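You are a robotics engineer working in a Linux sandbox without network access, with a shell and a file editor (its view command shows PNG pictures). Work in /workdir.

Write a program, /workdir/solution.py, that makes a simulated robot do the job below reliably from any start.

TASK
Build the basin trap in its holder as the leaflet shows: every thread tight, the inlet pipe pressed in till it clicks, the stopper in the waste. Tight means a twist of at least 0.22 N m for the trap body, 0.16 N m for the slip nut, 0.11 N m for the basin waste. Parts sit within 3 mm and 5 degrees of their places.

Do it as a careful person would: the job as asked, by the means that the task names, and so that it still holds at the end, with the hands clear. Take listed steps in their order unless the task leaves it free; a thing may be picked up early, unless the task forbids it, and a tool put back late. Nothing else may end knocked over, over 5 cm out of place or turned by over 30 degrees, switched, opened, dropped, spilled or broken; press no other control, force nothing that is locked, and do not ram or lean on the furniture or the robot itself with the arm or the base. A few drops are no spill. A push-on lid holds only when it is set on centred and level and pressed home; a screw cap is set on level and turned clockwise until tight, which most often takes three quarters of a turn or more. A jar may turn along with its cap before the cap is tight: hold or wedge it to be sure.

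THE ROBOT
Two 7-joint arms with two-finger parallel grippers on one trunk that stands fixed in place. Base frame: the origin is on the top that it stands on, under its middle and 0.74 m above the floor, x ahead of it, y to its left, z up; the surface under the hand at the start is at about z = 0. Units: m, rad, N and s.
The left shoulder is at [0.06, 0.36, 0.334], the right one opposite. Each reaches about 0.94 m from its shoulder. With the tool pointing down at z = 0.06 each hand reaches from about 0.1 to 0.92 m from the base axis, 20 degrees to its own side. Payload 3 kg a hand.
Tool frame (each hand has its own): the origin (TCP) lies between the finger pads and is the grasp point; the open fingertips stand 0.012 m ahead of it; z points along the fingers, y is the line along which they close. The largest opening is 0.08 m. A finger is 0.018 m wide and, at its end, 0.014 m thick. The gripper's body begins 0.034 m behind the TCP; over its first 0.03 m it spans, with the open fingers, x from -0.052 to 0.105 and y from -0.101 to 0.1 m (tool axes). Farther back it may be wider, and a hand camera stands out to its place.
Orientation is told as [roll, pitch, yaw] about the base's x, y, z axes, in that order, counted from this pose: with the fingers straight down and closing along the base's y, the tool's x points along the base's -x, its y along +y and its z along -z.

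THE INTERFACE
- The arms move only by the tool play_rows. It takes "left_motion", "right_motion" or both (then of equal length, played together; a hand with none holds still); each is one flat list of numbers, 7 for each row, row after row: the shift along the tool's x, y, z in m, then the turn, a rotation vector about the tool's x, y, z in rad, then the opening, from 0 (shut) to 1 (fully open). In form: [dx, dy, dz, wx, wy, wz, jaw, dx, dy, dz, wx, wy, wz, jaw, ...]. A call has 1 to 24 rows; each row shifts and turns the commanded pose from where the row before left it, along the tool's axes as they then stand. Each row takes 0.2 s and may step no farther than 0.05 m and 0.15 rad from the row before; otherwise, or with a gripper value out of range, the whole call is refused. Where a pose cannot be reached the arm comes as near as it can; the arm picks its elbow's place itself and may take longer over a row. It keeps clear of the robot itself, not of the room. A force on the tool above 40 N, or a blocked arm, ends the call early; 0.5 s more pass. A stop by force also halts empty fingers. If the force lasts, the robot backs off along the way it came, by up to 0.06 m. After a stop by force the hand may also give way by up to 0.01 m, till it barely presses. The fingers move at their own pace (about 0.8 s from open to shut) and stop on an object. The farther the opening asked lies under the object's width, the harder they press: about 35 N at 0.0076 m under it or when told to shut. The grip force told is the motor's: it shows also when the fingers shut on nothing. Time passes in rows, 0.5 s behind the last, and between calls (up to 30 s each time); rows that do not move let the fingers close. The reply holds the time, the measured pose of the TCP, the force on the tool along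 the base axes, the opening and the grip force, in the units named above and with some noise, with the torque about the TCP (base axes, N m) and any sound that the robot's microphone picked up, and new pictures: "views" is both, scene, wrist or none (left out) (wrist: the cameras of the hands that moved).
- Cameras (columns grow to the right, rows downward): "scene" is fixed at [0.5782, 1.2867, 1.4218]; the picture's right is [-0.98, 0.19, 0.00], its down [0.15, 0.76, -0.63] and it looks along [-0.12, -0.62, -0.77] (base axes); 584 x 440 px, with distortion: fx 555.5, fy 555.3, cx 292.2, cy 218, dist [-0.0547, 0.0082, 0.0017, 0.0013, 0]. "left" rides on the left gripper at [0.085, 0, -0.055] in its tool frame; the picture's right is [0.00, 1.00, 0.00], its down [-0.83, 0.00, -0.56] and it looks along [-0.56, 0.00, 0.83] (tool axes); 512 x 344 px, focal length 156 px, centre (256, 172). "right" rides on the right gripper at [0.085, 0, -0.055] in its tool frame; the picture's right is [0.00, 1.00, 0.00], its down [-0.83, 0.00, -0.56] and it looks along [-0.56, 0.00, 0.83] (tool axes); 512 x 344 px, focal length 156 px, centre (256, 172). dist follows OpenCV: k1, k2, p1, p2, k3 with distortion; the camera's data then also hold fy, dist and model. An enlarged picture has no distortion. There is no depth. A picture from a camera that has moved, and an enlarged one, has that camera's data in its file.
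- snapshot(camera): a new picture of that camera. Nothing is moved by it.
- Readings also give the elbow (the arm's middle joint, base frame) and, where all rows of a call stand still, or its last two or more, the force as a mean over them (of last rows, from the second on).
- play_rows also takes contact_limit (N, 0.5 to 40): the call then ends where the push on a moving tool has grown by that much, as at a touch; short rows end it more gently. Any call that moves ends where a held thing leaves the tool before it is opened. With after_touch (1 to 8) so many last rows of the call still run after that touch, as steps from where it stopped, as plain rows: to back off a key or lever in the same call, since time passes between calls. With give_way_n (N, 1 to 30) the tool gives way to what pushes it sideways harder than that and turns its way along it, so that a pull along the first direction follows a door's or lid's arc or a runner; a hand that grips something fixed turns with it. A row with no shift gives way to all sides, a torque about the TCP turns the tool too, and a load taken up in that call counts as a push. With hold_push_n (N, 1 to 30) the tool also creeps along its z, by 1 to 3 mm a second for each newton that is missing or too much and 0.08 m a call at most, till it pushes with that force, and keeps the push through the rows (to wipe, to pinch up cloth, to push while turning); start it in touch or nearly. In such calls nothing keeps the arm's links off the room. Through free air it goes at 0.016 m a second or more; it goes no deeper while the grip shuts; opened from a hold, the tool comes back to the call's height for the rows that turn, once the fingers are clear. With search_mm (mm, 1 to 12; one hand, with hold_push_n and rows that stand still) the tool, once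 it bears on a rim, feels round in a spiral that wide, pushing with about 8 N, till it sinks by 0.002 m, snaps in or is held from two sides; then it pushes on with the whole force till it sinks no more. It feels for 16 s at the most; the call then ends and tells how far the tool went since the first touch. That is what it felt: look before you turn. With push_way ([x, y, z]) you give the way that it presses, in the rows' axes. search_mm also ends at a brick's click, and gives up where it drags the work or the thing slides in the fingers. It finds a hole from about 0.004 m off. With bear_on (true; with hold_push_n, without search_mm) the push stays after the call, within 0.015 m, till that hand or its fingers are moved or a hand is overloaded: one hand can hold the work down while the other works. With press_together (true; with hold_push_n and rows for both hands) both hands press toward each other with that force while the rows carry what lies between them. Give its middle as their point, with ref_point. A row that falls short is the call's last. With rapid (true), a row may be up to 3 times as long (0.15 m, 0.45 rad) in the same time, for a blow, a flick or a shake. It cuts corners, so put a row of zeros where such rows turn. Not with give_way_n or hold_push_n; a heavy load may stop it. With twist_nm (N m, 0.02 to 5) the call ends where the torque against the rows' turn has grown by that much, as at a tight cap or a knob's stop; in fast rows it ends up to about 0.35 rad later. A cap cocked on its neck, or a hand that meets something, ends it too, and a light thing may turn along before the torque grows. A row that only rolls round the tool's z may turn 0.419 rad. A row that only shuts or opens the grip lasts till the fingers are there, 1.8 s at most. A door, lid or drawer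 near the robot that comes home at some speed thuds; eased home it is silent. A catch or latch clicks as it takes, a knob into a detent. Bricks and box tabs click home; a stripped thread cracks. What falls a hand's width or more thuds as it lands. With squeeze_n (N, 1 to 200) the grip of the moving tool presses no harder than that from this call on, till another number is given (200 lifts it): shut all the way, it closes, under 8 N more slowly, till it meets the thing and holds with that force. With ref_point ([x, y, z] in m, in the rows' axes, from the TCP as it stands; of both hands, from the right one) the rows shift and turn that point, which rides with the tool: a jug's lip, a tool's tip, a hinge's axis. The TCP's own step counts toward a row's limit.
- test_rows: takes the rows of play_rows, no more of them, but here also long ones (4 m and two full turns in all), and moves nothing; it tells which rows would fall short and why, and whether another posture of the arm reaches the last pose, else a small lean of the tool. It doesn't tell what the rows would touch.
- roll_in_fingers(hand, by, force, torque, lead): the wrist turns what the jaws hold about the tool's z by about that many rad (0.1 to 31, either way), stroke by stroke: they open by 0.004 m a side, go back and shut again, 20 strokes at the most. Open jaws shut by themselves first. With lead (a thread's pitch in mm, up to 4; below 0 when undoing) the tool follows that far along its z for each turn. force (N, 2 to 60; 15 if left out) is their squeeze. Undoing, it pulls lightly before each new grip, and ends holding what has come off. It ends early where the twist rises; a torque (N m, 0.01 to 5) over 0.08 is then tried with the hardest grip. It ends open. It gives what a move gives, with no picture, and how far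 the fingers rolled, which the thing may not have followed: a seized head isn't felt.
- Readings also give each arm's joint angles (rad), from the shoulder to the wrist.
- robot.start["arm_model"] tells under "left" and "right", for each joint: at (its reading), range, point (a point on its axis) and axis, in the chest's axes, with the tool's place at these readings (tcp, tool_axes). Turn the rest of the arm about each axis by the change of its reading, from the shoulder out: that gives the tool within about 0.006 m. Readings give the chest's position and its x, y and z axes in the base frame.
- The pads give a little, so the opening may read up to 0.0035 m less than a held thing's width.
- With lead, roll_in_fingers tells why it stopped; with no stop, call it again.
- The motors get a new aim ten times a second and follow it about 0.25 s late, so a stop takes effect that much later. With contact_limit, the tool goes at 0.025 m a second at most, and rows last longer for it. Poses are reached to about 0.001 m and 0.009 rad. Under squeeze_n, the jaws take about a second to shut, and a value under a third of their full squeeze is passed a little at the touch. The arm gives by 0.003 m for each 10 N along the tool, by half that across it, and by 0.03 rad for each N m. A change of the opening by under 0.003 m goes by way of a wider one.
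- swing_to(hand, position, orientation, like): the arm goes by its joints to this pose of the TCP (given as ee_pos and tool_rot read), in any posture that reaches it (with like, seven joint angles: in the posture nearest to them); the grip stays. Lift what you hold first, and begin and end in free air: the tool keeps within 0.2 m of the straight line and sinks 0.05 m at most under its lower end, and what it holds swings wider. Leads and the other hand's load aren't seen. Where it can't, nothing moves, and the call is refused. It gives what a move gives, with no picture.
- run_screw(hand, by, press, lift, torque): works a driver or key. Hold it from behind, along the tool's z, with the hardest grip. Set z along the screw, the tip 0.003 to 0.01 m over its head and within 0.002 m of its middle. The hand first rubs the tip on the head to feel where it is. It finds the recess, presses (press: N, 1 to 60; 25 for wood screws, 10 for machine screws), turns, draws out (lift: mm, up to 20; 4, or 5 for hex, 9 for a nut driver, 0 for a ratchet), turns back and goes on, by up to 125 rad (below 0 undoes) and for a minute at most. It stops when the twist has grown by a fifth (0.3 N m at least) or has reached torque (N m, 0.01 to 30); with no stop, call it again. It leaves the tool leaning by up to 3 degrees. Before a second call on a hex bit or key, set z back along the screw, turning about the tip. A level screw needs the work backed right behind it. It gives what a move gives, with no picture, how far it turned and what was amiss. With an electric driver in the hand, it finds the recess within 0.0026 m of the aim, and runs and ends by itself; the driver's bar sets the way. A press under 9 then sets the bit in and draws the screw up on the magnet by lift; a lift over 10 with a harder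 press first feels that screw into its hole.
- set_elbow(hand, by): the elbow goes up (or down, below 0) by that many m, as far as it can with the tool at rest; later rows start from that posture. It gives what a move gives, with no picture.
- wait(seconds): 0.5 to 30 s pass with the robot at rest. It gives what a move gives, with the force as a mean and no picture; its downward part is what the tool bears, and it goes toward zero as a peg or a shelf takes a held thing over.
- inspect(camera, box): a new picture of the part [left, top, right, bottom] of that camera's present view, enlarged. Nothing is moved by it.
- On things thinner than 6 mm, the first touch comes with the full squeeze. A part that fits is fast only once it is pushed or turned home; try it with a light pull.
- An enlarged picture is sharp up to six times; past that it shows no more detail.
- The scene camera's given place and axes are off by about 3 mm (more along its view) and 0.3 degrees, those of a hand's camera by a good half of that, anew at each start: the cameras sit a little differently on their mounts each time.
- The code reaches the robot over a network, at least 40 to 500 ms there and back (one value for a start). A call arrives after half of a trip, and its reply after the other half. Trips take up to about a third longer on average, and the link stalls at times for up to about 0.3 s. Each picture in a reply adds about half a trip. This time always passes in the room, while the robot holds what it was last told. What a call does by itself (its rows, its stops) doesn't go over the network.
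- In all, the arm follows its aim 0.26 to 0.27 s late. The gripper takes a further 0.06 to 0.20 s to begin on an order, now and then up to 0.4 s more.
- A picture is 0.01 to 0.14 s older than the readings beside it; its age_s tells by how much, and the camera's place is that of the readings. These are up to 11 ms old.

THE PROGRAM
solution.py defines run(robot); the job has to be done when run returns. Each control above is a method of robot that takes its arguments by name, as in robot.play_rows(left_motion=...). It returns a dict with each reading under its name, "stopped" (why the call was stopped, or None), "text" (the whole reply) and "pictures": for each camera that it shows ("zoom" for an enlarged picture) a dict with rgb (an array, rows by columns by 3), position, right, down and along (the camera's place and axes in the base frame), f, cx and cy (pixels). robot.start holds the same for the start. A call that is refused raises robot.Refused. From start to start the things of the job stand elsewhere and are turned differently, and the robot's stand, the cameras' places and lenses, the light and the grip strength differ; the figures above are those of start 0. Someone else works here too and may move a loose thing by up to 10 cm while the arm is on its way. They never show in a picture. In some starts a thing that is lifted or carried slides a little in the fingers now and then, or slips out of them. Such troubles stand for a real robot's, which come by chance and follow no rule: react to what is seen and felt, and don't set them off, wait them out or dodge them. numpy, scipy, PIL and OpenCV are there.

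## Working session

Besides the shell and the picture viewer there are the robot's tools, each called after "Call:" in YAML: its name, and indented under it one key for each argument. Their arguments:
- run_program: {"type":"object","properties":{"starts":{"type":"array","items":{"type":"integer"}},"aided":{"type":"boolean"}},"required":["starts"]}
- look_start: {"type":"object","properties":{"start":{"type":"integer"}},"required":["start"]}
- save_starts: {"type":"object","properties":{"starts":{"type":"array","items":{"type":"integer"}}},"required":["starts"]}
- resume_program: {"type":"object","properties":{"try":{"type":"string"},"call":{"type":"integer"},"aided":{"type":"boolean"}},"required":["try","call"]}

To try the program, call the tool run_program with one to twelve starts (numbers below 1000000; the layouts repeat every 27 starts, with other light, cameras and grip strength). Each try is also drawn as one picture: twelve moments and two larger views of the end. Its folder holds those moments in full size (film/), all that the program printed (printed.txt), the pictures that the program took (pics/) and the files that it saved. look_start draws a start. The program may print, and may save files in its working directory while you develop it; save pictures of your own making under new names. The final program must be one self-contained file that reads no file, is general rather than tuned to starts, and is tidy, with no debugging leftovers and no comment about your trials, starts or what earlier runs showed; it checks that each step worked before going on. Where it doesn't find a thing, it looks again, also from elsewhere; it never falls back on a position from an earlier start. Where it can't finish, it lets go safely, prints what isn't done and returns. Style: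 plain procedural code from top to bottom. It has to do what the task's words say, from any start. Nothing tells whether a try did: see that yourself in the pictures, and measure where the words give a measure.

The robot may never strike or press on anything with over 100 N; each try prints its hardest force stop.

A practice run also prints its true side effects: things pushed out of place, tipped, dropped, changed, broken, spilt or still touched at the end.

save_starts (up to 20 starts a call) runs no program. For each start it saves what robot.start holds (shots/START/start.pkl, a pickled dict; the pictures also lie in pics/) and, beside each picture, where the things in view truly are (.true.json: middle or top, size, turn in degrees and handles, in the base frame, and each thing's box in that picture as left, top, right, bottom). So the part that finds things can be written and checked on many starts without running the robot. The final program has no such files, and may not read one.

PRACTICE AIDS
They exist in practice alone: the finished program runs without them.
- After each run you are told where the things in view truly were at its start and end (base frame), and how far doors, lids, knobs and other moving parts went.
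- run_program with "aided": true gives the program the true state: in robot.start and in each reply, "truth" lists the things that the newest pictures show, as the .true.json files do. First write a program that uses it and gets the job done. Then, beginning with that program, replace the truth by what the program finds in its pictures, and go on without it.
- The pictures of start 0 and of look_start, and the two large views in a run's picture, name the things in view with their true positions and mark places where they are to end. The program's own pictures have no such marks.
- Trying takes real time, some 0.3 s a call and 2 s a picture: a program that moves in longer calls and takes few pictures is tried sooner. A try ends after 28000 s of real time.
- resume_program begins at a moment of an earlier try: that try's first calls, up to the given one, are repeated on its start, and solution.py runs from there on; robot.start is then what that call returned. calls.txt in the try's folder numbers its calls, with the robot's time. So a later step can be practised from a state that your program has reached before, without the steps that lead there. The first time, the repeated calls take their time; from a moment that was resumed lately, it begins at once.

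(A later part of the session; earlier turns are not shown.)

```bash
cd /workdir && cat src/70_work.py
```

```text
# ---------------------------------------------------------------- the steps

def holds(hand, name):
    return S['jaw'][hand] == 0 and abs(S['now'][hand + '_opening'] - STEPS[name]['width']) < 0.004


def check_grip(hand):
    if not holds(hand, S['held']):
        raise Missing('the %s slipped from the fingers' % S['held'])


def take_hold(hand, name):
    """Note how a part that has just been gripped sits in the fingers."""
    (tcp, tool), thing, part = pose(hand), S['things'][name], PARTS[name]
    axes = thing['axes']
    if name in SOFT_SEALS:
        axes = np.column_stack([np.cross(tool[:, 1], UP), SQUASHED * tool[:, 1], UP])
    S['held'], S['hold'], S['taken from'] = name, (tool.T @ (thing['foot'] - tcp), tool.T @ axes), dict(thing)
    heights = np.linspace(min(part['height'] / 2, 0.6 * part['radius']), part['height'], 4)
    balls = [(height * UP, part['radius']) for height in heights]
    balls += [(np.array([0.04, 0, OUTLET_HEIGHT]), 0.025)] * (name == 'trap body')
    S['load'][hand] = [[*(S['hold'][0] + S['hold'][1] @ middle), radius] for middle, radius in balls]


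def let_go(hand, opening):
    set_opening(hand, opening)
    S['held'], S['load'][hand] = None, ()


def rise_to(hand, height):
    if pose(hand)[0][2] < height:
        shift(hand, (height - pose(hand)[0][2]) * UP)


def pick_up(name):
    """Take a part from the table and lift it; look for it anew if it is no longer where it was."""
    for _ in range(6):
        if name not in S['things']:
            search(name, S['last seen'].get(name))
        if name not in S['things']:
            raise Trouble('the %s is nowhere to be seen' % name)
        thing, plan = S['things'][name], plan_grasp(name)
        hand, planned = plan['hand'], dict(thing)
        S['hand'], S['last seen'][name] = hand, thing['foot']
        go_to_start(plan)
        set_opening(hand, plan['opening'])
        above = pose(hand)[0]
        if not measure_on_table(hand, name):
            del S['things'][name]
            continue
        if np.linalg.norm(thing['foot'] - planned['foot']) > 0.008 or thing['axes'][:, 0] @ planned['axes'][:, 0] < 0.8:
            continue
        place = thing['foot'] + plan['grip'] * UP
        if approach(hand, place, plan['axes'], -plan['axes'][:, 2]) or np.linalg.norm(pose(hand)[0] - place) < 0.003:
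            set_opening(hand, 0, squeeze_n=STEPS[name]['squeeze'])
            if holds(hand, name):
                take_hold(hand, name)
                glide(hand, place + (above - planned['foot'] - plan['grip'] * UP) + 0.01 * UP)
                return check_grip(hand)
            set_opening(hand, plan['opening'])
        glide(hand, above)
    raise Trouble('the %s cannot be gripped' % name)


def bring_over_trap(hand, name):
    """Carry the held part over the trap and line it up; gives the middle of the trap's top and the tool's axes."""
    if name in ('trap cup', 'trap body'):
        thing = held_pose(hand)
        measure_hold(hand, close_up(hand, cage(name, thing['foot'], thing['axes'], 0.02)))
    free = False
    plans = plan_over_trap(hand, name, S['hold'][0], placing_axes(name, S['hold']))
    if not plans and name == 'trap body':
        plans, free = plan_over_trap(hand, name, S['hold'][0], placing_axes(name, S['hold'], free=True)), True
    for plan in plans:
        plan['cost'] += 0.05 * np.abs(plan['track'][-1] - joints(hand)).max()
    go_to_start(cheapest(plans, 'the trap'))
    for attempt in range(4):
        check_grip(hand)
        thing, top = held_pose(hand), np.append(S['holder'][:2], trap_top()) + 0.03 * heading(YAWS)
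        view = close_up(hand, np.vstack([cage(name, thing['foot'], thing['axes'], 0.006), top]))
        measure_hold(hand, view)
        mouth, seen = measure_mouth(hand, view)
        now, choices = pose(hand)[1], placing_axes(name, S['hold'], free)
        axes = choices[np.argmax(choices[:, :, 1] @ now[:, 1])]
        lined_up = Rot.from_matrix(axes @ now.T).magnitude() < 0.06 and thing['foot'][2] > trap_top() + 0.012
        if lined_up and (seen or attempt > 1):
            break
        glide(hand, mouth + 0.025 * UP - axes @ (S['hold'][0] + [0 if seen else 0.025, 0, 0]), axes)
    return mouth, axes


def insert(hand, name):
    """Set the held part down on the trap, feeling round for the way in if it catches."""
    mouth, axes = bring_over_trap(hand, name)
    place, rest, searches = mouth + 0.002 * UP - axes @ S['hold'][0], STEPS[name]['rest'], 0
    if approach(hand, place, axes):
        settle(hand, place, 0.0007)
    for _ in range(10):
        check_grip(hand)
        height = held_pose(hand)['foot'][2]
        if height > rest + 0.005:
            shift(hand, (rest + 0.003 - height) * UP, stride=0.005, contact_limit=5)
        push_down(hand, 10 if name == 'inlet pipe' and height < rest + 0.006 else 4)
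        reached = held_pose(hand)['foot'][2]
        if reached < rest + (0.0028 if searches else 0.0018):
            return check_grip(hand)
        if height - reached < 0.001:
            if searches == 2:
                break
            push_down(hand, 8, search_mm=3)
            searches += 1
    raise Trouble('the %s does not go in' % name)


def drop_ring(hand, name):
    """Let the held ring go just above the trap, as well centred as the arm can."""
    mouth, axes = bring_over_trap(hand, name)
    place = mouth - axes @ S['hold'][0]
    place[2] = max(place[2], mouth[2] + FINGERTIP) + 0.0012
    if not approach(hand, place, axes) and pose(hand)[0][2] > place[2] + 0.004:
        raise Trouble('the %s is stopped above the trap' % name)
    settle(hand, place, 0.0004)
    check_grip(hand)
    set_opening(hand, 2 * PARTS[name]['radius'] + 0.004)
    let_go(hand, wide_opening(name))
    S['things'][name].update(foot=np.append(mouth[:2], STEPS[name]['seat']), axes=np.eye(3))


def seat_ring(hand, name):
    """See that a ring is down; one that hangs on the rim is pressed level and wiped off it with shut fingers."""
    height, _, press_at, wipe = RIMS[name]
    rim = np.append(S['things'][name]['foot'][:2], height)
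    for _ in range(5):
        rise_to(hand, trap_top() + 0.04)
        side = ring_high_side(hand, name, rim)
        if side is None:
            return
        yaw = tool_angles(pose(hand)[1])[2]
        axes = tool_axes(yaw + wrap(bearing(side) - yaw, np.pi))
        set_opening(hand, 0, squeeze_n=10)
        glide(hand, rim * [1, 1, 0] + press_at * side + (trap_top() + 0.025) * UP, axes)
        approach(hand, rim + press_at * side + (FINGERTIP + 0.009) * UP, axes)
        push_down(hand, 2)
        play(hand, [[*(axes.T @ side * wipe / 10), 0, 0, 0]] * 10, hold_push_n=2)
        rise_to(hand, trap_top() + 0.025)
        set_opening(hand, 0.06)
        glide(hand, rim * [1, 1, 0] + (trap_top() + 0.04) * UP)
    raise Trouble('the %s hangs on the rim' % name)


def look_at_trap(hand, name):
    """Draw the open hand up and tell how far above its seat a part stands."""
    rise_to(hand, trap_top() + 0.04)
    height = measure_on_trap(hand, name)
    if height is None:
        shift(hand, 0 * UP, (0.9 if joints(hand)[6] > -0.8 else -0.9) * (1 if hand == 'right' else -1) * UP)
        height = measure_on_trap(hand, name)
    if height is None:
        raise Missing('the %s is not on the trap' % name)
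    return height


def reach_round(hand, name, plan=None):
    """Bring the open fingers down round a part that stands on the trap; gives how far above its seat it is."""
    thing, step = S['things'][name], STEPS[name]
    if plan is None:
        plan = cheapest(plan_over_trap(hand, name, step['grip'] * UP, tool_axes(YAWS)), 'the trap')
        make_room(hand, plan['track'])
    travel(hand, inverse(hand, np.append(thing['foot'][:2], trap_top() + 0.04), plan['axes'], plan['track'][0])[0][0])
    set_opening(hand, wide_opening(name))
    height = look_at_trap(hand, name)
    top = thing['foot'] + thing['axes'][:, 2] * PARTS[name]['height']
    if not approach(hand, np.append(top[:2], step['seat'] + max(height, 0) + step['grip']), plan['axes']):
        raise Trouble('the fingers do not get round the ' + name)
    return height


def roll(hand, angle, twist):
    """Turn what the fingers are round, following its thread; gives how far they rolled and what stopped them."""
    reply = call('roll_in_fingers', hand=hand, by=angle, force=25, torque=twist,
                 lead=float(np.sign(angle)) * THREAD_PITCH * 1000)
    S['jaw'][hand] = min(reply[hand + '_opening'] / FULL_OPENING, 1)
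    return reply.get('fingers rolled', 0), reply['stopped']


def screw_in(hand, name):
    """Turn a part that stands on its thread till it is tight; one that binds early is taken off to be set on anew."""
    step, rolled, stopped = STEPS[name], 0, None
    if S['held'] and pose(hand)[1][2, 2] > -0.999:
        let_go(hand, wide_opening(name))
        rise_to(hand, trap_top() + 0.04)
    if not S['held']:
        reach_round(hand, name)
    S['held'], S['load'][hand] = None, ()
    axis, run = pose(hand)[0][:2], 2 * np.pi * (step['rest'] - step['seat']) / THREAD_PITCH
    while not stopped and rolled < (run + 1 if name == 'basin waste' else 2 * run):
        angle, stopped = roll(hand, run / 2 + 1, step['twist'])
        rolled += max(angle, 1)
        glide(hand, np.append(axis, pose(hand)[0][2]), tool_axes(tool_angles(pose(hand)[1])[2]))
    tight = stopped and 'torque asked' in stopped
    set_opening(hand, wide_opening(name))
    if not stopped and name == 'basin waste':
        rise_to(hand, trap_top() + 0.04)
        hand, tight = tighten_waste(), True
    height = look_at_trap(hand, name)
    if tight and height < (0.0045 if rolled > 0.7 * run and name != 'basin waste' else 0.003):
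        return
    if stopped or tight:
        unscrew(hand, name, rolled + 3)
    raise Trouble('the %s does not run down its thread (%s)' % (name, stopped))


def unscrew(hand, name, angle):
    """Take a part off its thread, so that it is held as after picking it up."""
    height = reach_round(hand, name)
    S['things'][name]['foot'] = S['things'][name]['foot'] + max(height, 0) * UP
    roll(hand, -angle, 1.0)
    set_opening(hand, 0, squeeze_n=STEPS[name]['squeeze'])
    S['things'][name]['foot'] = pose(hand)[0] - STEPS[name]['grip'] * UP
    if holds(hand, name) and not shift(hand, 0.008 * UP, stride=0.002, contact_limit=2)['stopped']:
        S['things'][name]['foot'] = pose(hand)[0] - STEPS[name]['grip'] * UP
        S['built'].remove(name)
        take_hold(hand, name)


def tighten_waste():
    """The inlet pipe would turn along, so one hand holds it from the side while the other tightens the waste."""
    plan = plan_steadying()
    side, hand, helper = plan['side'], plan['turn']['hand'], plan['side']['hand']
    S['hand'], tight = hand, False
    go_to_start(side)
    set_opening(helper, side['opening'])
    back, inward = pose(helper)[0], side['axes'][:, 2]
    try:
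        if not approach(helper, forward(helper, side['track'][0])[0][0], side['axes'], -inward):
            raise Trouble('the %s hand does not get round the inlet pipe' % helper)
        set_opening(helper, 0, squeeze_n=25)
        if abs(S['now'][helper + '_opening'] - STEPS['dip pipe']['width']) > 0.004:
            raise Trouble('the %s hand has not got the inlet pipe' % helper)
        reach_round(hand, 'basin waste', plan['turn'])
        place = pose(hand)[0]
        for _ in range(20):
            glide(hand, place, turned(STROKE / 2 * UP) @ plan['turn']['axes'])
            set_opening(hand, 0, squeeze_n=25)
            reply = play(hand, [[0, 0, 0, 0, 0, STROKE / 22]] * 22, twist_nm=STEPS['basin waste']['twist'])
            tight = reply['stopped'] and 'torque grew' in reply['stopped']
            set_opening(hand, STEPS['basin waste']['width'] + 0.012)
            if tight:
                break
    finally:
        set_opening(hand, FULL_OPENING)
        rise_to(hand, trap_top() + 0.04)
        set_opening(helper, side['opening'])
        glide(helper, back)
    if not tight:
        raise Trouble('the basin waste does not come tight')
    return hand


def press_home(hand, name):
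    """Press the inlet pipe down till it clicks."""
    for force in (10, 16, 22):
        if 'snap' in S['sounds']:
            return
        if not S['held']:
            reach_round(hand, name)
            set_opening(hand, 0, squeeze_n=STEPS[name]['squeeze'])
            take_hold(hand, name)
        push_down(hand, force, rows=10)
    if 'snap' not in S['sounds']:
        raise Trouble('the %s does not click' % name)


def put_on(hand, name):
    """Bring the held part to the trap and count it as standing there."""
    S['sounds'] = ''
    if name in SEALS:
        drop_ring(hand, name)
    else:
        insert(hand, name)
    S['built'].append(name)


def secure(hand, name):
    """Do what a part still needs once it stands on the trap, let go of it and check it."""
    if name in SEALS:
        return seat_ring(hand, name)
    if STEPS[name]['twist']:
        return screw_in(hand, name)
    if name == 'inlet pipe':
        press_home(hand, name)
    if S['held']:
        let_go(hand, wide_opening(name))
    if look_at_trap(hand, name) > 0.004:
        reach_round(hand, name)
        set_opening(hand, 0, squeeze_n=STEPS[name]['squeeze'])
        push_down(hand, 8, search_mm=3)
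        set_opening(hand, wide_opening(name))
        if look_at_trap(hand, name) > 0.004:
            raise Trouble('the %s is not down' % name)


def back_off(name, missing):
    """After a mishap, draw the hand up with what it still holds, and forget a part that is gone."""
    hand = S['hand']
    if S['held'] and (name in S['built'] or not holds(hand, name)):
        S['last seen'][name] = held_pose(hand)['foot']
        missing = missing or name not in S['built']
        let_go(hand, wide_opening(name))
    tcp = pose(hand)[0]
    if np.linalg.norm(tcp[:2] - S['holder'][:2]) < 0.04:
        rise_to(hand, trap_top() + (0.03 + STEPS[name]['grip'] if S['held'] else 0.04))
    if missing:
        S['things'].pop(name, None)
        if name in S['built']:
            S['built'].remove(name)
            S['last seen'][name] = np.append(S['holder'][:2], 0)


def build_in(name):
    """Do one step of the leaflet, going on from wherever a mishap leaves it."""
    S['barred'] = []
    for _ in range(6):
        try:
            if name not in S['built']:
                if not S['held']:
                    pick_up(name)
                put_on(S['hand'], name)
            return secure(S['hand'], name)
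        except Trouble as trouble:
            print('Trying again:', trouble)
            back_off(name, isinstance(trouble, Missing))
    raise Trouble('the %s could not be built in' % name)


def put_back(hand):
    """Set a part that is still held down where it was taken from."""
    name, foot = S['held'], S['taken from']['foot']
    axes = placing_axes(name, S['hold'], free=True)
    try:
        go_to_start(cheapest(plan_column(hand, foot - axes @ S['hold'][0], 0.06, axes, wide_opening(name),
                                         ('board',), UP), 'the table'))
    except Trouble as trouble:
        print('Setting the %s down where the hand is: %s' % (name, trouble))
    shift(hand, -held_pose(hand)['foot'][2] * UP, contact_limit=4)
    let_go(hand, wide_opening(name))


def begin(robot):
    S.clear()
    S.update(robot=robot, now=robot.start, sounds='', random=np.random.default_rng(0), hand='right', held=None,
             arm={hand: load_arm(robot.start, hand) for hand in HANDS}, jaw=dict.fromkeys(HANDS, 1.0),
             load=dict.fromkeys(HANDS, ()), lens={}, balance={}, socket={}, solids={}, things={}, built=[],
             barred=[], holder=None, board=None, table=None)
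    S['mount error'], S['last seen'] = dict.fromkeys(HANDS, np.zeros(6)), {}
    for hand in HANDS:
        view, (tcp, axes) = view_of(hand, robot.start['pictures'][hand]), pose(hand)
        S['lens'][hand] = dict(view, place=axes.T @ (view['place'] - tcp), axes=axes.T @ view['axes'])


def run(robot):
    begin(robot)
    to_do = list(STEPS)
    try:
        survey()
        for hand in HANDS:
            calibrate(hand)
        while to_do:
            build_in(to_do[0])
            print('Done:', to_do.pop(0))
    except (Trouble, robot.Refused) as trouble:
        print('Stopped: %s. Not done: %s.' % (trouble, ', '.join(to_do)))
        if S['held']:
            put_back(S['hand'])
    rise_to(S['hand'], pose(S['hand'])[0][2] + 0.06)
```

```bash
cd /workdir && cat src/60_look.py src/40_see.py; cat harness.py mock.py sub.py
```

```text
# ---------------------------------------------------------------- looking round

SURVEY_POSES = {'left': ([0.42, 0.42, 0.45], -np.pi / 2), 'right': ([0.36, -0.16, 0.45], np.pi / 2)}
SURVEY_BOXES = ([86, 0, 266, 121], [246, 0, 426, 121], [86, 105, 266, 226], [246, 105, 426, 226])
LOOKOUTS = np.array([(x, y, 0) for x in (0.25, 0.55) for y in (-0.15, 0.15, 0.45)])
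GOOD_FIT = 0.52


def wide_chart(hand):
    return table_map([snapshot(hand)] + [enlarge(hand, box) for box in SURVEY_BOXES])


def find_furniture(charts):
    """Find the leaflet, the holder, the table's edges and the board; tells whether the first two are plain to see."""
    S['solids']['leaflet'], leaflet_score = find_leaflet(charts)
    for chart in charts:
        mask_solids(chart)
    S['holder'], holder_score = find_slab(charts, 'pale', HOLDER_PLATE)
    if leaflet_score < 0.2 or holder_score < 0.5:
        return False
    S['table'] = find_table(charts)
    S['solids']['wall'] = -S['table'][:1]
    for chart in charts:
        mask_solids(chart)
    find_board(charts)
    return True


def find_board(charts):
    board, score = find_slab(charts, 'wood', BOARD)
    if score > 0.3:
        S['board'] = board


def survey():
    """Raise both hands and find everything on the table from there; look again from the side if need be."""
    call('play_rows', **{hand + '_motion': [0, 0, (pose(hand)[0][2] - 0.44) / 6, 0, 0, 0, 1] * 6 for hand in HANDS})
    charts = []
    for aside in ([0, 0, 0], [0.08, -0.1, 0]):
        for hand, (place, yaw) in SURVEY_POSES.items():
            glide(hand, np.add(place, aside), tool_axes(yaw), stride=0.045)
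        charts += [wide_chart(hand) for hand in HANDS]
        if find_furniture(charts):
            break
    else:
        raise Trouble('the holder or the leaflet is not to be seen')
    find_parts(charts, list(STEPS))
    for name in STEPS:
        if name not in S['things']:
            search(name, charts=charts)


def chart_over(spot):
    """A chart of the table round a spot, in a list that is empty if no hand can get above it."""
    for offset in [0 * UP, *(0.1 * heading(YAWS[::6]))]:
        plans = [plan for hand in HANDS
                 for plan in plan_column(hand, spot * [1, 1, 0] + offset + 0.33 * UP, 0, tool_axes(YAWS[::2]), 0.08)]
        if plans:
            break
    else:
        return []
    for plan in plans:
        plan['cost'] += 0.3 * (plan['hand'] != S['hand']) + S['random'].uniform(0, 0.3)
    plan = cheapest(plans, 'a place to look from')
    go_to_start(plan)
    hand, around = plan['hand'], spot * [1, 1, 0] + 0.16 * heading(YAWS)
    chart = table_map([snapshot(hand), close_up(hand, around)])
    mask_solids(chart)
    return [chart]


def search(name, near=None, charts=()):
    """Look for a part from above: twice round where it was last known, then all over the table."""
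    charts = list(charts)
    spots = list(LOOKOUTS) if near is None else [near, near, *sorted(LOOKOUTS, key=lambda s: np.linalg.norm(s - near))]
    for spot in spots:
        charts = charts[-3:] + chart_over(spot)
        if name in SEALS and charts:
            find_board(charts)
        find_parts(charts, [name] if charts else [])
        if name in S['things']:
            return


def calibrate(hand):
    """Learn from three views of the holder how the hand's camera sits, and where this arm finds the socket."""
    middle, views = np.append(S['holder'][:2], 0), []
    for height in (0.062, 0.1, 0.15):
        plans = plan_column(hand, middle + height * UP, 0.01, tool_axes(YAWS), FULL_OPENING)
        for _ in range(3):
            if plans:
                plan = min(plans, key=lambda one: one['cost'] + 0.1 * np.abs(one['track'][0] - joints(hand)).max())
                go_to_start(plan)
                views.append(close_up(hand, middle + 0.065 * heading(YAWS)))
                plans = [one for one in plans if one['axes'][:, 1] @ plan['axes'][:, 1] < 0.3]
        if len(views) >= 3:
            foot, axes, error, quality = fit(views, 'holder', middle, turned(S['holder'][2] * UP),
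                                             [0.004, 0.004, 0, 0, 0, 0.03, 0] + [0.003] * 3 + [0.004] * 3,
                                             (24, 16, 10, 6, 4, 3, 3))
            if quality > GOOD_FIT:
                S['holder'], S['mount error'][hand] = np.append(foot[:2], bearing(axes[:, 0])), error
                S['socket'][hand] = foot
                return
    raise Trouble('the %s camera cannot measure the holder' % hand)


def measure_on_table(hand, name):
    """Measure a part from just above it; tells whether it is there."""
    thing = S['things'][name]
    view = close_up(hand, cage(name, thing['foot'], thing['axes'], 0.03 if name == 'trap body' else 0.012))
    foot = seek([view], name, thing['foot'], thing['axes'], (0.01, 0.01, 0))[0]
    thing['foot'], _, _, quality = fit([view], name, foot, thing['axes'], [0.003, 0.003, 0, 0, 0, 0, 0.007])
    if name == 'trap body' and quality > GOOD_FIT:
        best_turn([view], name, outlet_lines, np.pi)
    return quality > GOOD_FIT


def held_pose(hand):
    """The held part, with its pose brought up to date."""
    (tcp, tool), thing = pose(hand), S['things'][S['held']]
    thing['foot'], thing['axes'] = tcp + tool @ S['hold'][0], tool @ S['hold'][1]
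    return thing


def measure_hold(hand, view):
    """Measure how the held part sits in the fingers; if it is not where it was, see where it has slid to."""
    name, thing, (tcp, tool) = S['held'], held_pose(hand), pose(hand)
    width = 0.02 if name in SOFT_SEALS else 0.007
    best = fit([view], name, thing['foot'], thing['axes'], [0.0006, 0.0015, 0.002, 0.015, 0.03, 0, width],
               (10, 6, 4, 3, 3), (tcp, tool))
    if best[3] < GOOD_FIT:
        swings = [turned(lean * tool[:, 1]) for lean in np.arange(-0.35, 0.36, 0.07)]
        guesses = [seek([view], name, tcp + swing @ (thing['foot'] - tcp), swing @ thing['axes'], (0.004, 0.004, 0.012))
                   for swing in swings]
        for i in np.argsort([-guess[1] for guess in guesses])[:3]:
            other = fit([view], name, guesses[i][0], swings[i] @ thing['axes'],
                        [0.001, 0.0015, 0.002, 0.02, 0.05, 0, width], (10, 6, 4, 3, 3), (tcp, tool))
            best = other if other[3] > best[3] + 0.05 else best
    if best[3] > GOOD_FIT - 0.1:
        thing['foot'], thing['axes'] = best[:2]
        if name == 'trap cup':
            best_turn([view], name, hex_lines, np.pi / 6)
        if name == 'trap body':
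            best_turn([view], name, outlet_lines, 0.3)
        S['hold'] = tool.T @ (thing['foot'] - tcp), tool.T @ thing['axes']


def measure_mouth(hand, view):
    """The middle of the trap's top, and whether the view shows enough of the topmost part to bear it out."""
    if not S['built']:
        return S['socket'][hand] + trap_top() * UP, True
    name = max(S['built'], key=lambda one: STEPS[one]['seat'] + PARTS[one]['height'])
    thing = S['things'][name]
    foot = seek([view], name, thing['foot'], thing['axes'], (0.003, 0.003, 0))[0]
    foot, axes, _, quality = fit([view], name, foot, thing['axes'], [0.002, 0.002, 0.0005, 0.01, 0.01, 0, 0.007])
    seen = quality > GOOD_FIT - 0.1 and len(seen_lines(view, name, foot, axes)[0]) > 70
    if seen:
        thing['foot'], thing['axes'] = np.append(foot[:2], STEPS[name]['seat']), axes
    return np.append((thing['foot'] + thing['axes'][:, 2] * PARTS[name]['height'])[:2], trap_top()), seen


def measure_on_trap(hand, name):
    """How far above its seat a part stands on the trap; None if it is not to be seen there."""
    thing, seat = S['things'][name], STEPS[name]['seat']
    axes, foot = turned(bearing(thing['axes'][:, 0]) * UP), np.append(thing['foot'][:2], seat + 0.003)
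    view = close_up(hand, cage(name, foot, axes, 0.03 if name == 'trap body' else 0.012))
    foot = seek([view], name, foot, axes, (0.002, 0.002, 0.007))[0]
    foot, axes, _, quality = fit([view], name, foot, axes, [0.001, 0.001, 0.002, 0.02, 0.02, 0, 0.004])
    if quality < GOOD_FIT - 0.1:
        return None
    thing['foot'], thing['axes'] = np.append(foot[:2], seat), axes
    if name == 'trap body':
        best_turn([view], name, outlet_lines, np.pi)
    return foot[2] - seat + PARTS[name]['radius'] * np.hypot(*axes[:2, 2])


def ring_high_side(hand, name, rim):
    """Look at a ring on the trap: None if it is down, else the way in which it hangs highest on the rim."""
    seat, radii = np.append(rim[:2], STEPS[name]['seat']), PARTS[name]['outline'][:, 0]
    view = close_up(hand, np.vstack([cage(name, foot, np.eye(3), 0.008) for foot in (seat, rim)]))
    likeness = colour_classes(cv2.GaussianBlur(view['rgb'], (0, 0), 1) * S['balance'][hand])[PARTS[name]['colour']]
    down = max(ring_match(view, name, likeness, seat + aside + height * UP, np.eye(3))
               for aside in [0 * UP, *(0.001 * heading(YAWS[::4]))] for height in (0, 0.002, 0.005))
    if down > 0.85:
        return None
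    hanging, angle = max(
        (ring_match(view, name, likeness, rim + (RIMS[name][1] - radius * np.cos(tilt)) * heading(angle)
                    - radius * np.sin(tilt) * UP, turned(tilt * np.cross(heading(angle), UP))), angle)
        for angle in YAWS for tilt in (0.05, 0.2, 0.32, 0.45) for radius in (radii.min(), radii.max()))
    if max(down, hanging) < 0.45:
        raise Missing('the %s is not on the trap' % name)
    return None if down > hanging else heading(angle)

# ---------------------------------------------------------------- pictures

def view_of(hand, picture):
    """A picture with its camera's data and the places of the arms when it was taken."""
    return dict(hand=hand, place=np.array(picture['position']), rgb=np.array(picture['rgb'], np.float32),
                axes=np.array([picture['right'], picture['down'], picture['along']]).T, f=picture['f'],
                middle=np.array([picture['cx'], picture['cy']]) - 0.5, readings=S['now'])


def camera(view, error=None):
    """The true place and axes of a view's camera, given how it sits on its mount."""
    error = S['mount error'][view['hand']] if error is None else error
    return view['place'] + view['axes'] @ error[:3], view['axes'] @ turned(error[3:])


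def project(view, points, error=None):
    place, axes = camera(view, error)
    local = (points - place) @ axes
    return local[..., :2] / np.maximum(local[..., 2:], 1e-3) * view['f'] + view['middle']


def in_picture(view, pixels, border=1):
    return ((pixels > border) & (pixels < np.array(view['rgb'].shape[1::-1]) - 1 - border)).all(-1)


def sample(image, pixels):
    """The image's values at rows of places between pixels; zero outside."""
    flat = np.asarray(pixels, np.float32).reshape(-1, 2)
    padded = np.resize(flat, (len(flat) // 1024 + 1, 1024, 2))
    values = cv2.remap(image, padded, None, cv2.INTER_LINEAR).reshape(-1, *image.shape[2:])
    return values[:len(flat)].reshape(pixels.shape[:-1] + image.shape[2:])


def present_view(hand):
    """The wide view that the hand's camera has now, without a picture."""
    (tcp, axes), view = pose(hand), S['lens'][hand]
    return dict(view, place=tcp + axes @ view['place'], axes=axes @ view['axes'])


def snapshot(hand):
    return view_of(hand, call('snapshot', camera=hand)['pictures'][hand])


def enlarge(hand, box):
    return view_of(hand, call('inspect', camera=hand, box=[int(v) for v in box])['pictures']['zoom'])


def close_up(hand, points):
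    """An enlarged picture that shows all of the points."""
    view = present_view(hand)
    pixels, size = project(view, points), np.array(view['rgb'].shape[1::-1])
    half = size * np.clip((np.ptp(pixels, axis=0) / size).max(), 1 / 6, 1) / 2
    middle = np.clip((pixels.min(0) + pixels.max(0)) / 2, half, size - half)
    return enlarge(hand, [*(middle - half), *(middle + half)])


def cage(name, foot, axes, margin):
    """Points that enclose a part with a margin."""
    around = heading(np.linspace(0, 2 * np.pi, 12, endpoint=False)) * (PARTS[name]['radius'] + margin)
    return foot + np.vstack([around, around + PARTS[name]['height'] * UP]) @ axes.T


def hidden_by_robot(view, points, swell=0.004):
    """Which of the points lie behind the robot's arms, feet or mast as the view's camera sees them."""
    eye, readings = camera(view)[0], view['readings']
    balls = [robot_balls(hand, readings[hand + '_joint angles'], readings[hand + '_opening']) for hand in HANDS]
    stand = np.vstack([FOOT_BALLS + [0, 0, 0, 0.004], MAST_BALLS])
    middles = np.vstack([stand[:, :3]] + [ball[0][0] for ball in balls]) - eye
    radii = np.concatenate([stand[:, 3]] + [ball[1] for ball in balls]) + swell
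    keep = np.linalg.norm(middles, axis=1) > radii + 0.01
    rays = points - eye
    length = np.linalg.norm(rays, axis=1, keepdims=True)
    along = rays / length @ middles[keep].T
    nearest = np.clip(along, 0, length)
    return ((middles[keep] ** 2).sum(1) - 2 * nearest * along + nearest ** 2 < radii[keep] ** 2).any(1)


def ramp(value, low, high):
    return np.clip((value - low) / (high - low), 0, 1).astype(np.float32)


def colour_classes(rgb):
    """How much each pixel looks like each kind of thing, in a picture balanced on the table's colour."""
    total = rgb.sum(-1) + 12
    red, green, blue = np.moveaxis(rgb, -1, 0)
    blueness, greenness, light = (blue - red) / total, (2 * green - red - blue) / total, total / 234
    plain = ramp(np.abs(greenness), 0.14, 0.08)
    table = ramp(blueness, 0.10, 0.16) * plain * ramp(light, 0.22, 0.36)
    groove = light / cv2.morphologyEx(light, cv2.MORPH_CLOSE, np.ones((9, 9)))
    grey = ramp(blueness, 0.16, 0.1) * ramp(blueness, -0.09, -0.04) * plain
    return dict(
        table=table, pale=grey * ramp(light, 0.3, 0.5),
        chrome=np.maximum(1 - table, ramp(light, 1.4, 1.8)) * ramp(blueness, -0.2, -0.12) * plain,
        teal=ramp(greenness, 0.07, 0.14) * ramp(blueness, 0.05, 0.12),
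        black=np.maximum(ramp(light, 0.7, 0.5) * grey, ramp(groove, 0.85, 0.6) * plain * ramp(blueness, 0.16, 0.1)),
        red=ramp(greenness, -0.07, -0.16) * ramp(blueness, -0.1, -0.2),
        blue=ramp(blueness, 0.22, 0.28) * ramp(greenness, 0.04, -0.02),
        wood=ramp(blueness, -0.03, -0.08) * ramp(greenness, -0.14, -0.08))


# ======== dev harness
import pickle, time, os, traceback, json
np.set_printoptions(suppress=True, precision=4, linewidth=220)
H = dict(n=0, log=open('log.txt', 'w'), truth={}, views=[], pics=0)
def log(*a):
    H['log'].write(' '.join(str(x) for x in a) + '\n'); H['log'].flush()
_call = call
def call(control, **k):
    t0 = time.process_time()
    try:
        r = _call(control, **k)
    except S['robot'].Refused as e:
        log(H['n'], control, 'REFUSED', e, k); raise
    H['n'] += 1
    hand = k.get('hand') or k.get('camera') or ('left' if 'left_motion' in k else 'right' if 'right_motion' in k else S['hand'])
    brief = {a: (round(v, 3) if isinstance(v, float) else v) for a, v in k.items() if a not in ('left_motion', 'right_motion', 'position', 'orientation', 'like', 'hand', 'camera', 'push_way')}
    m = k.get(hand + '_motion')
    extra = ''
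    if m: m = np.reshape(m, (-1, 7)); extra = 'x%d d=%s w=%.2f jaw=%.3f' % (len(m), np.round(m[:, :3].sum(0) * 1000, 1), m[:, 5].sum(), m[-1, 6] * .08)
    if r.get('pictures'): H['pics'] += len(r['pictures']); extra += ' pic#%d' % H['pics']
    if 'left_ee_pos' in r:
        extra += ' -> %s op=%.4f F=%s' % (np.array(r[hand + '_ee_pos']), r[hand + '_opening'], r[hand + '_ft_force'])
    log(H['n'], 't=%.1f' % r.get('time', -1), control, hand[0], brief or '', extra, ('STOP ' + r['stopped']) if r.get('stopped') else '', ('HEARD %s' % r['heard']) if r.get('heard') else '', ('rolled %s' % r['fingers rolled']) if 'fingers rolled' in r else '')
    if 'search_mm' in k or control == 'roll_in_fingers': log('   TEXT', ' | '.join(l for l in r['text'].split('\n') if not l.startswith(('left_', 'right_', 'chest', 'time')))[:400])
    for o in truth_items(r): H['truth'][o['name']] = o
    return r
def truth_items(r):
    t = r.get('truth') or []
    if isinstance(t, dict): t = t.get('things') or [o for v in t.values() for o in (v['things'] if isinstance(v, dict) else v)]
    return [o for o in t if isinstance(o, dict) and 'name' in o]
def true_foot(name):
    o = H['truth'].get(name)
    if not o or 'centre' not in o: return None
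    return np.array([*o['centre'][:2], o['foot_top_z'][0]]) - (name == 'trap body') * 0.0135 * heading(np.radians(o['yaw']))
def versus(name, foot):
    t = true_foot(name)
    return '' if t is None else 'err_mm=%s' % np.round((foot - t) * 1000, 1)
def traced(fname, after):
    f = globals()[fname]
    def g(*a, **k):
        r = f(*a, **k); after(r, *a, **k); return r
    globals()[fname] = g
def after_fit(r, views, name, foot, axes, spread, *a):
    if len(spread) > 2: log('   fit', name, 'q=%.2f' % r[3], 'foot', r[0], 'moved', np.round((r[0] - foot) * 1000, 1), 'tilt=%.3f' % np.hypot(*r[1][:2, 2]), versus(name, r[0]), np.round(r[2] * 1000, 1) if name == 'holder' else '')
traced('fit', after_fit)
traced('best_turn', lambda r, v, name, *a: log('   turn', name, 'q=%.2f' % r, 'yaw=%.1f' % np.degrees(bearing(S['things'][name]['axes'][:, 0])), 'true', H['truth'].get(name, {}).get('yaw')))
traced('ring_high_side', lambda r, *a: log('   ring', r))
traced('measure_on_trap', lambda r, *a: log('   on_trap', a[1], r))
traced('plan_grasp', lambda p, name: log('   grasp', name, p['hand'], 'cost=%.2f' % p['cost'], 'angles', tool_angles(p['axes']), 'q', np.round(p['track'][0], 2)))
traced('find_parts', lambda r, c, names: [log('   found', n, S['things'][n]['foot'], versus(n, S['things'][n]['foot'])) if n in S['things'] else log('   NOT found', n, true_foot(n)) for n in names])
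traced('find_furniture', lambda r, c: log('   furniture', r, S['holder'], S['board'], S['table'], S['balance']))
def keep_view(r, hand, points):
    H['views'].append((H['n'], dict(r, rgb=r['rgb'].astype(np.uint8), readings={k: v for k, v in r['readings'].items() if k not in ('pictures', 'text')}), dump()))
traced('close_up', keep_view)
def dump():
    import copy
    return copy.deepcopy({k: v for k, v in S.items() if k not in ('robot', 'now', 'lens', 'arm')})
def save(tag):
    pickle.dump(dict(dump(), lens=S['lens'], arm=S['arm'], n=H['n']), open('state_%d_%s.pkl' % (H['n'], tag.replace(' ', '_')), 'wb'))
for _f in ('build_in', 'put_on', 'secure', 'tighten_waste'):
    def wrap_f(fname=_f, f=globals()[_f]):
        def g(*a):
            log('==', fname, *a); save(fname + '_' + (a[-1] if a else '')); return f(*a)
        globals()[fname] = g
    wrap_f()
_print = print
def print(*a):
    log('PRINT', *a)
    if a[0] != 'Done:': _print('[%d]' % H['n'], *a)
_run = run
def run(robot):
    try:
        path = open('/workdir/tmp/resume.txt').read().strip()
        if not path:
            for o in truth_items(robot.start): H['truth'][o['name']] = o
            _run(robot)
        else:
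            S.clear(); S.update(pickle.load(open('/workdir/' + path, 'rb'))); H['n'] = S.pop('n'); S.update(robot=robot, now=robot.start)
            if 'left_ee_pos' not in robot.start: call('wait', seconds=0.5)
            if 'tighten_waste' in path: tighten_waste(); look_at_trap(S['hand'], 'basin waste')
            names = list(STEPS); tag = path.rsplit('/', 1)[1][:-4]
            first = max([i for i, n in enumerate(names) if tag.endswith(n.replace(' ', '_'))] or [10])
            for n in names[first:]: build_in(n); print('Done:', n)
            rise_to(S['hand'], pose(S['hand'])[0][2] + 0.06)
    except Exception:
        log(traceback.format_exc()); _print(traceback.format_exc()[-600:])
    pickle.dump(dict(views=H['views'], arm=S['arm'], lens=S['lens']), open('views.pkl', 'wb'))
    _print('calls', H['n'], 'time', S['now']['time'])
import sys,pickle,json,time,traceback
np.set_printoptions(suppress=True,precision=3,linewidth=200)
def truth_of(n):
    d={}
    for c in ('scene','left','right'):
        for o in json.load(open(f'/workdir/shots/{n}/pics/000_{c}.true.json'))['things']: d[o['name']]=o
    return d
HOLD=json.load(open('/workdir/tmp/holders.json'))
class Mock:
    class Refused(Exception): pass
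    def __init__(s,n):
        s.start=pickle.load(open(f'/workdir/shots/{n}/start.pkl','rb')); s.r={k:v for k,v in s.start.items() if k not in('pictures','arm_model')}; s.t=0; s.rolled=0; s.name=None; s.notes=[]
    def setq(s,h,q):
        p,R=forward(h,q)[:2]; s.r[h+'_joint angles']=list(q); s.r[h+'_ee_pos']=list(p[0]); s.r[h+'_tool_rot']=list(tool_angles(R[0]))
    def reply(s,**k): return {**s.r,'stopped':None,'time':s.t,'heard':'snap','text':'',**k}
    def wait(s,seconds): s.t+=seconds; return s.reply()
    def swing_to(s,hand,position,orientation,like):
        s.t+=0.8+np.abs(np.array(like)-s.r[hand+'_joint angles'])[:6].max()*2.7; s.setq(hand,np.array(like)); return s.reply()
    def roll_in_fingers(s,hand,by,**k):
        s.t+=by*3.5; s.rolled+=by; s.r[hand+'_opening']=0.07
        return s.reply(**{'fingers rolled':by},stopped='torque asked' if s.rolled>12 and s.name!='basin waste' else None)
    def play_rows(s,left_motion=None,right_motion=None,**k):
        for h,m in (('left',left_motion),('right',right_motion)):
            if m is None: continue
            m=np.reshape(m,(-1,7)); assert len(m)<=24; q=np.array(s.r[h+'_joint angles']); p,R=(a[0] for a in forward(h,q)[:2]); s.t+=0.6+0.2*len(m)
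            if 'hold_push_n' in k and S['held'] and S['held'] not in SEALS: p=p+UP*(STEPS[s.name]['rest']-held_pose(h)['foot'][2])
            for r in m:
                assert np.linalg.norm(r[:3])<=.05 and np.linalg.norm(r[3:6])<=.15,r
                p=p+R@r[:3]; R=R@turned(r[3:6]); q,ok=inverse(h,p,R,q,margin=0.01); q=q[0]
                if not ok[0]: s.notes.append(f'{s.name}: short {h}')
                g=clearance(h,q,s.r[h+'_opening'],(),S['built']+[s.name,'holder','board']+['outlet']*(s.name=='trap body'))[0] if S['table'] is not None else 1
                if g<-0.002: s.notes.append(f'{s.name}: gap {h} {g:.3f}')
            s.setq(h,q); s.r[h+'_opening']=m[-1,6]*.08 if m[-1,6] else (.0315 if abs(R[2,2])<.3 else STEPS[s.name]['width'])
        return s.reply(stopped='torque grew' if 'twist_nm' in k else None)
def survey():
    call('play_rows', **{hand + '_motion': [0, 0, (pose(hand)[0][2] - 0.44) / 6, 0, 0, 0, 1] * 6 for hand in HANDS})
    for hand,(place,yaw) in SURVEY_POSES.items(): glide(hand,np.array(place),tool_axes(yaw),stride=.045)
    T=truth_of(N); S['holder']=np.array(HOLD[str(N)]); b=T.get('seal board') or dict(centre=T['cup seal']['centre'] if 'cup seal' in T else [.3,.55],yaw=0); S['board']=np.array([*b['centre'][:2],np.radians(b['yaw'])]); L=T['trap leaflet']
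    c=np.array([*L['centre'][:2],0]); ex=heading(np.radians(L['yaw'])); ey=np.cross(UP,ex); nn=unit(-ey*0.265+UP*0.125)
    S['solids']['leaflet']=np.array([[*ex,ex@c+.21],[*-ex,-ex@c+.21],[*ey,ey@c+.1],[*UP,.265],[*nn,nn@(c-ey*.0965)]])
    sides=heading(S['holder'][2]-np.pi/2+np.arange(4)*np.pi/2); S['table']=np.column_stack([sides,sides[:,:2]@S['holder'][:2]+[.49,.65,.41,.6]]); S['solids']['wall']=-S['table'][:1]
    S['things']={k:dict(foot=np.array([*t['centre'][:2],t['foot_top_z'][0]])-(k=='trap body')*0.0135*heading(np.radians(t['yaw'])),axes=turned(UP*np.radians(t['yaw']))) for k,t in T.items() if k in PARTS}
    for k in STEPS:
        if k not in S['things']: S['things'][k]=dict(foot=np.array([.3,.6-.1*len(S['things'])%3*.1,0]),axes=np.eye(3)); M.notes.append('no truth '+k)
def close_up(*a): return None
def fit(views,name,foot,axes,*a): return foot,axes,np.zeros(6),.8
def seek(views,name,foot,*a): return foot,.8
def seen_lines(*a): return np.zeros((99,3)),None
def best_turn(*a): return .8
def ring_high_side(*a): return None
def measure_on_trap(hand,name): t=S['things'][name]; t['foot']=np.append(t['foot'][:2],STEPS[name]['seat']); t['axes']=turned(UP*bearing(S['table'][3])); return 0
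_b=build_in; _g=plan_grasp; _s=plan_steadying
def build_in(name): M.name=name; M.rolled=0; _b(name)
def plan_grasp(name):
    p=_g(name); M.line+=f" {p['hand'][0]}{p['cost']:.1f}"+('L%d'%round(10*np.arccos(-p['axes'][2,2])) if p['axes'][2,2]>-.99 else ''); return p
def plan_steadying():
    p=_s(); M.line+=f" [{p['side']['hand'][0]}{p['side']['index']*15} {p['cost']:.1f}]"; return p
_t=travel
def travel(hand,goal):
    try: _t(hand,goal)
    except Trouble as e:
        if DEBUG:
            st=joints(hand); _p('FAIL',hand,'start',st,'goal',goal,'tcp',forward(hand,st)[0],forward(hand,goal)[0]); way=np.linspace(st,goal,15); _p(clearance(hand,way,.08,S['load'][hand]),clearance(hand,way,.08,S['load'][hand],alone=True),forward(hand,way)[0][:,2]); _p('other',joints(other_hand(hand)),pose(other_hand(hand))[0]); sys.exit()
        raise
import os; DEBUG=os.environ.get('D')
_p=print
def print(*a):
    if a[0]!='Done:': M.notes.append(M.name+' '+' '.join(map(str,a)) if M.name else str(a))
for N in map(int,sys.argv[1:]):
    M=Mock(N); M.line=''; t0=time.time()
    try: run(M)
    except Exception: traceback.print_exc()
    _p(N,f't={M.t:.0f} cpu={time.time()-t0:.0f}',M.line,list(dict.fromkeys(M.notes))[:5],flush=True)
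def sub(f,a,b):
    f='/workdir/src/'+f if '/' not in f else f
    s=open(f).read(); assert s.count(a)==1,(f,a,s.count(a)); open(f,'w').write(s.replace(a,b))
def between(f,a,b,new):
    f='/workdir/src/'+f if '/' not in f else f
    s=open(f).read(); i=s.index(a); j=s.index(b,i) if b else len(s); open(f,'w').write(s[:i]+new+s[j:])
```

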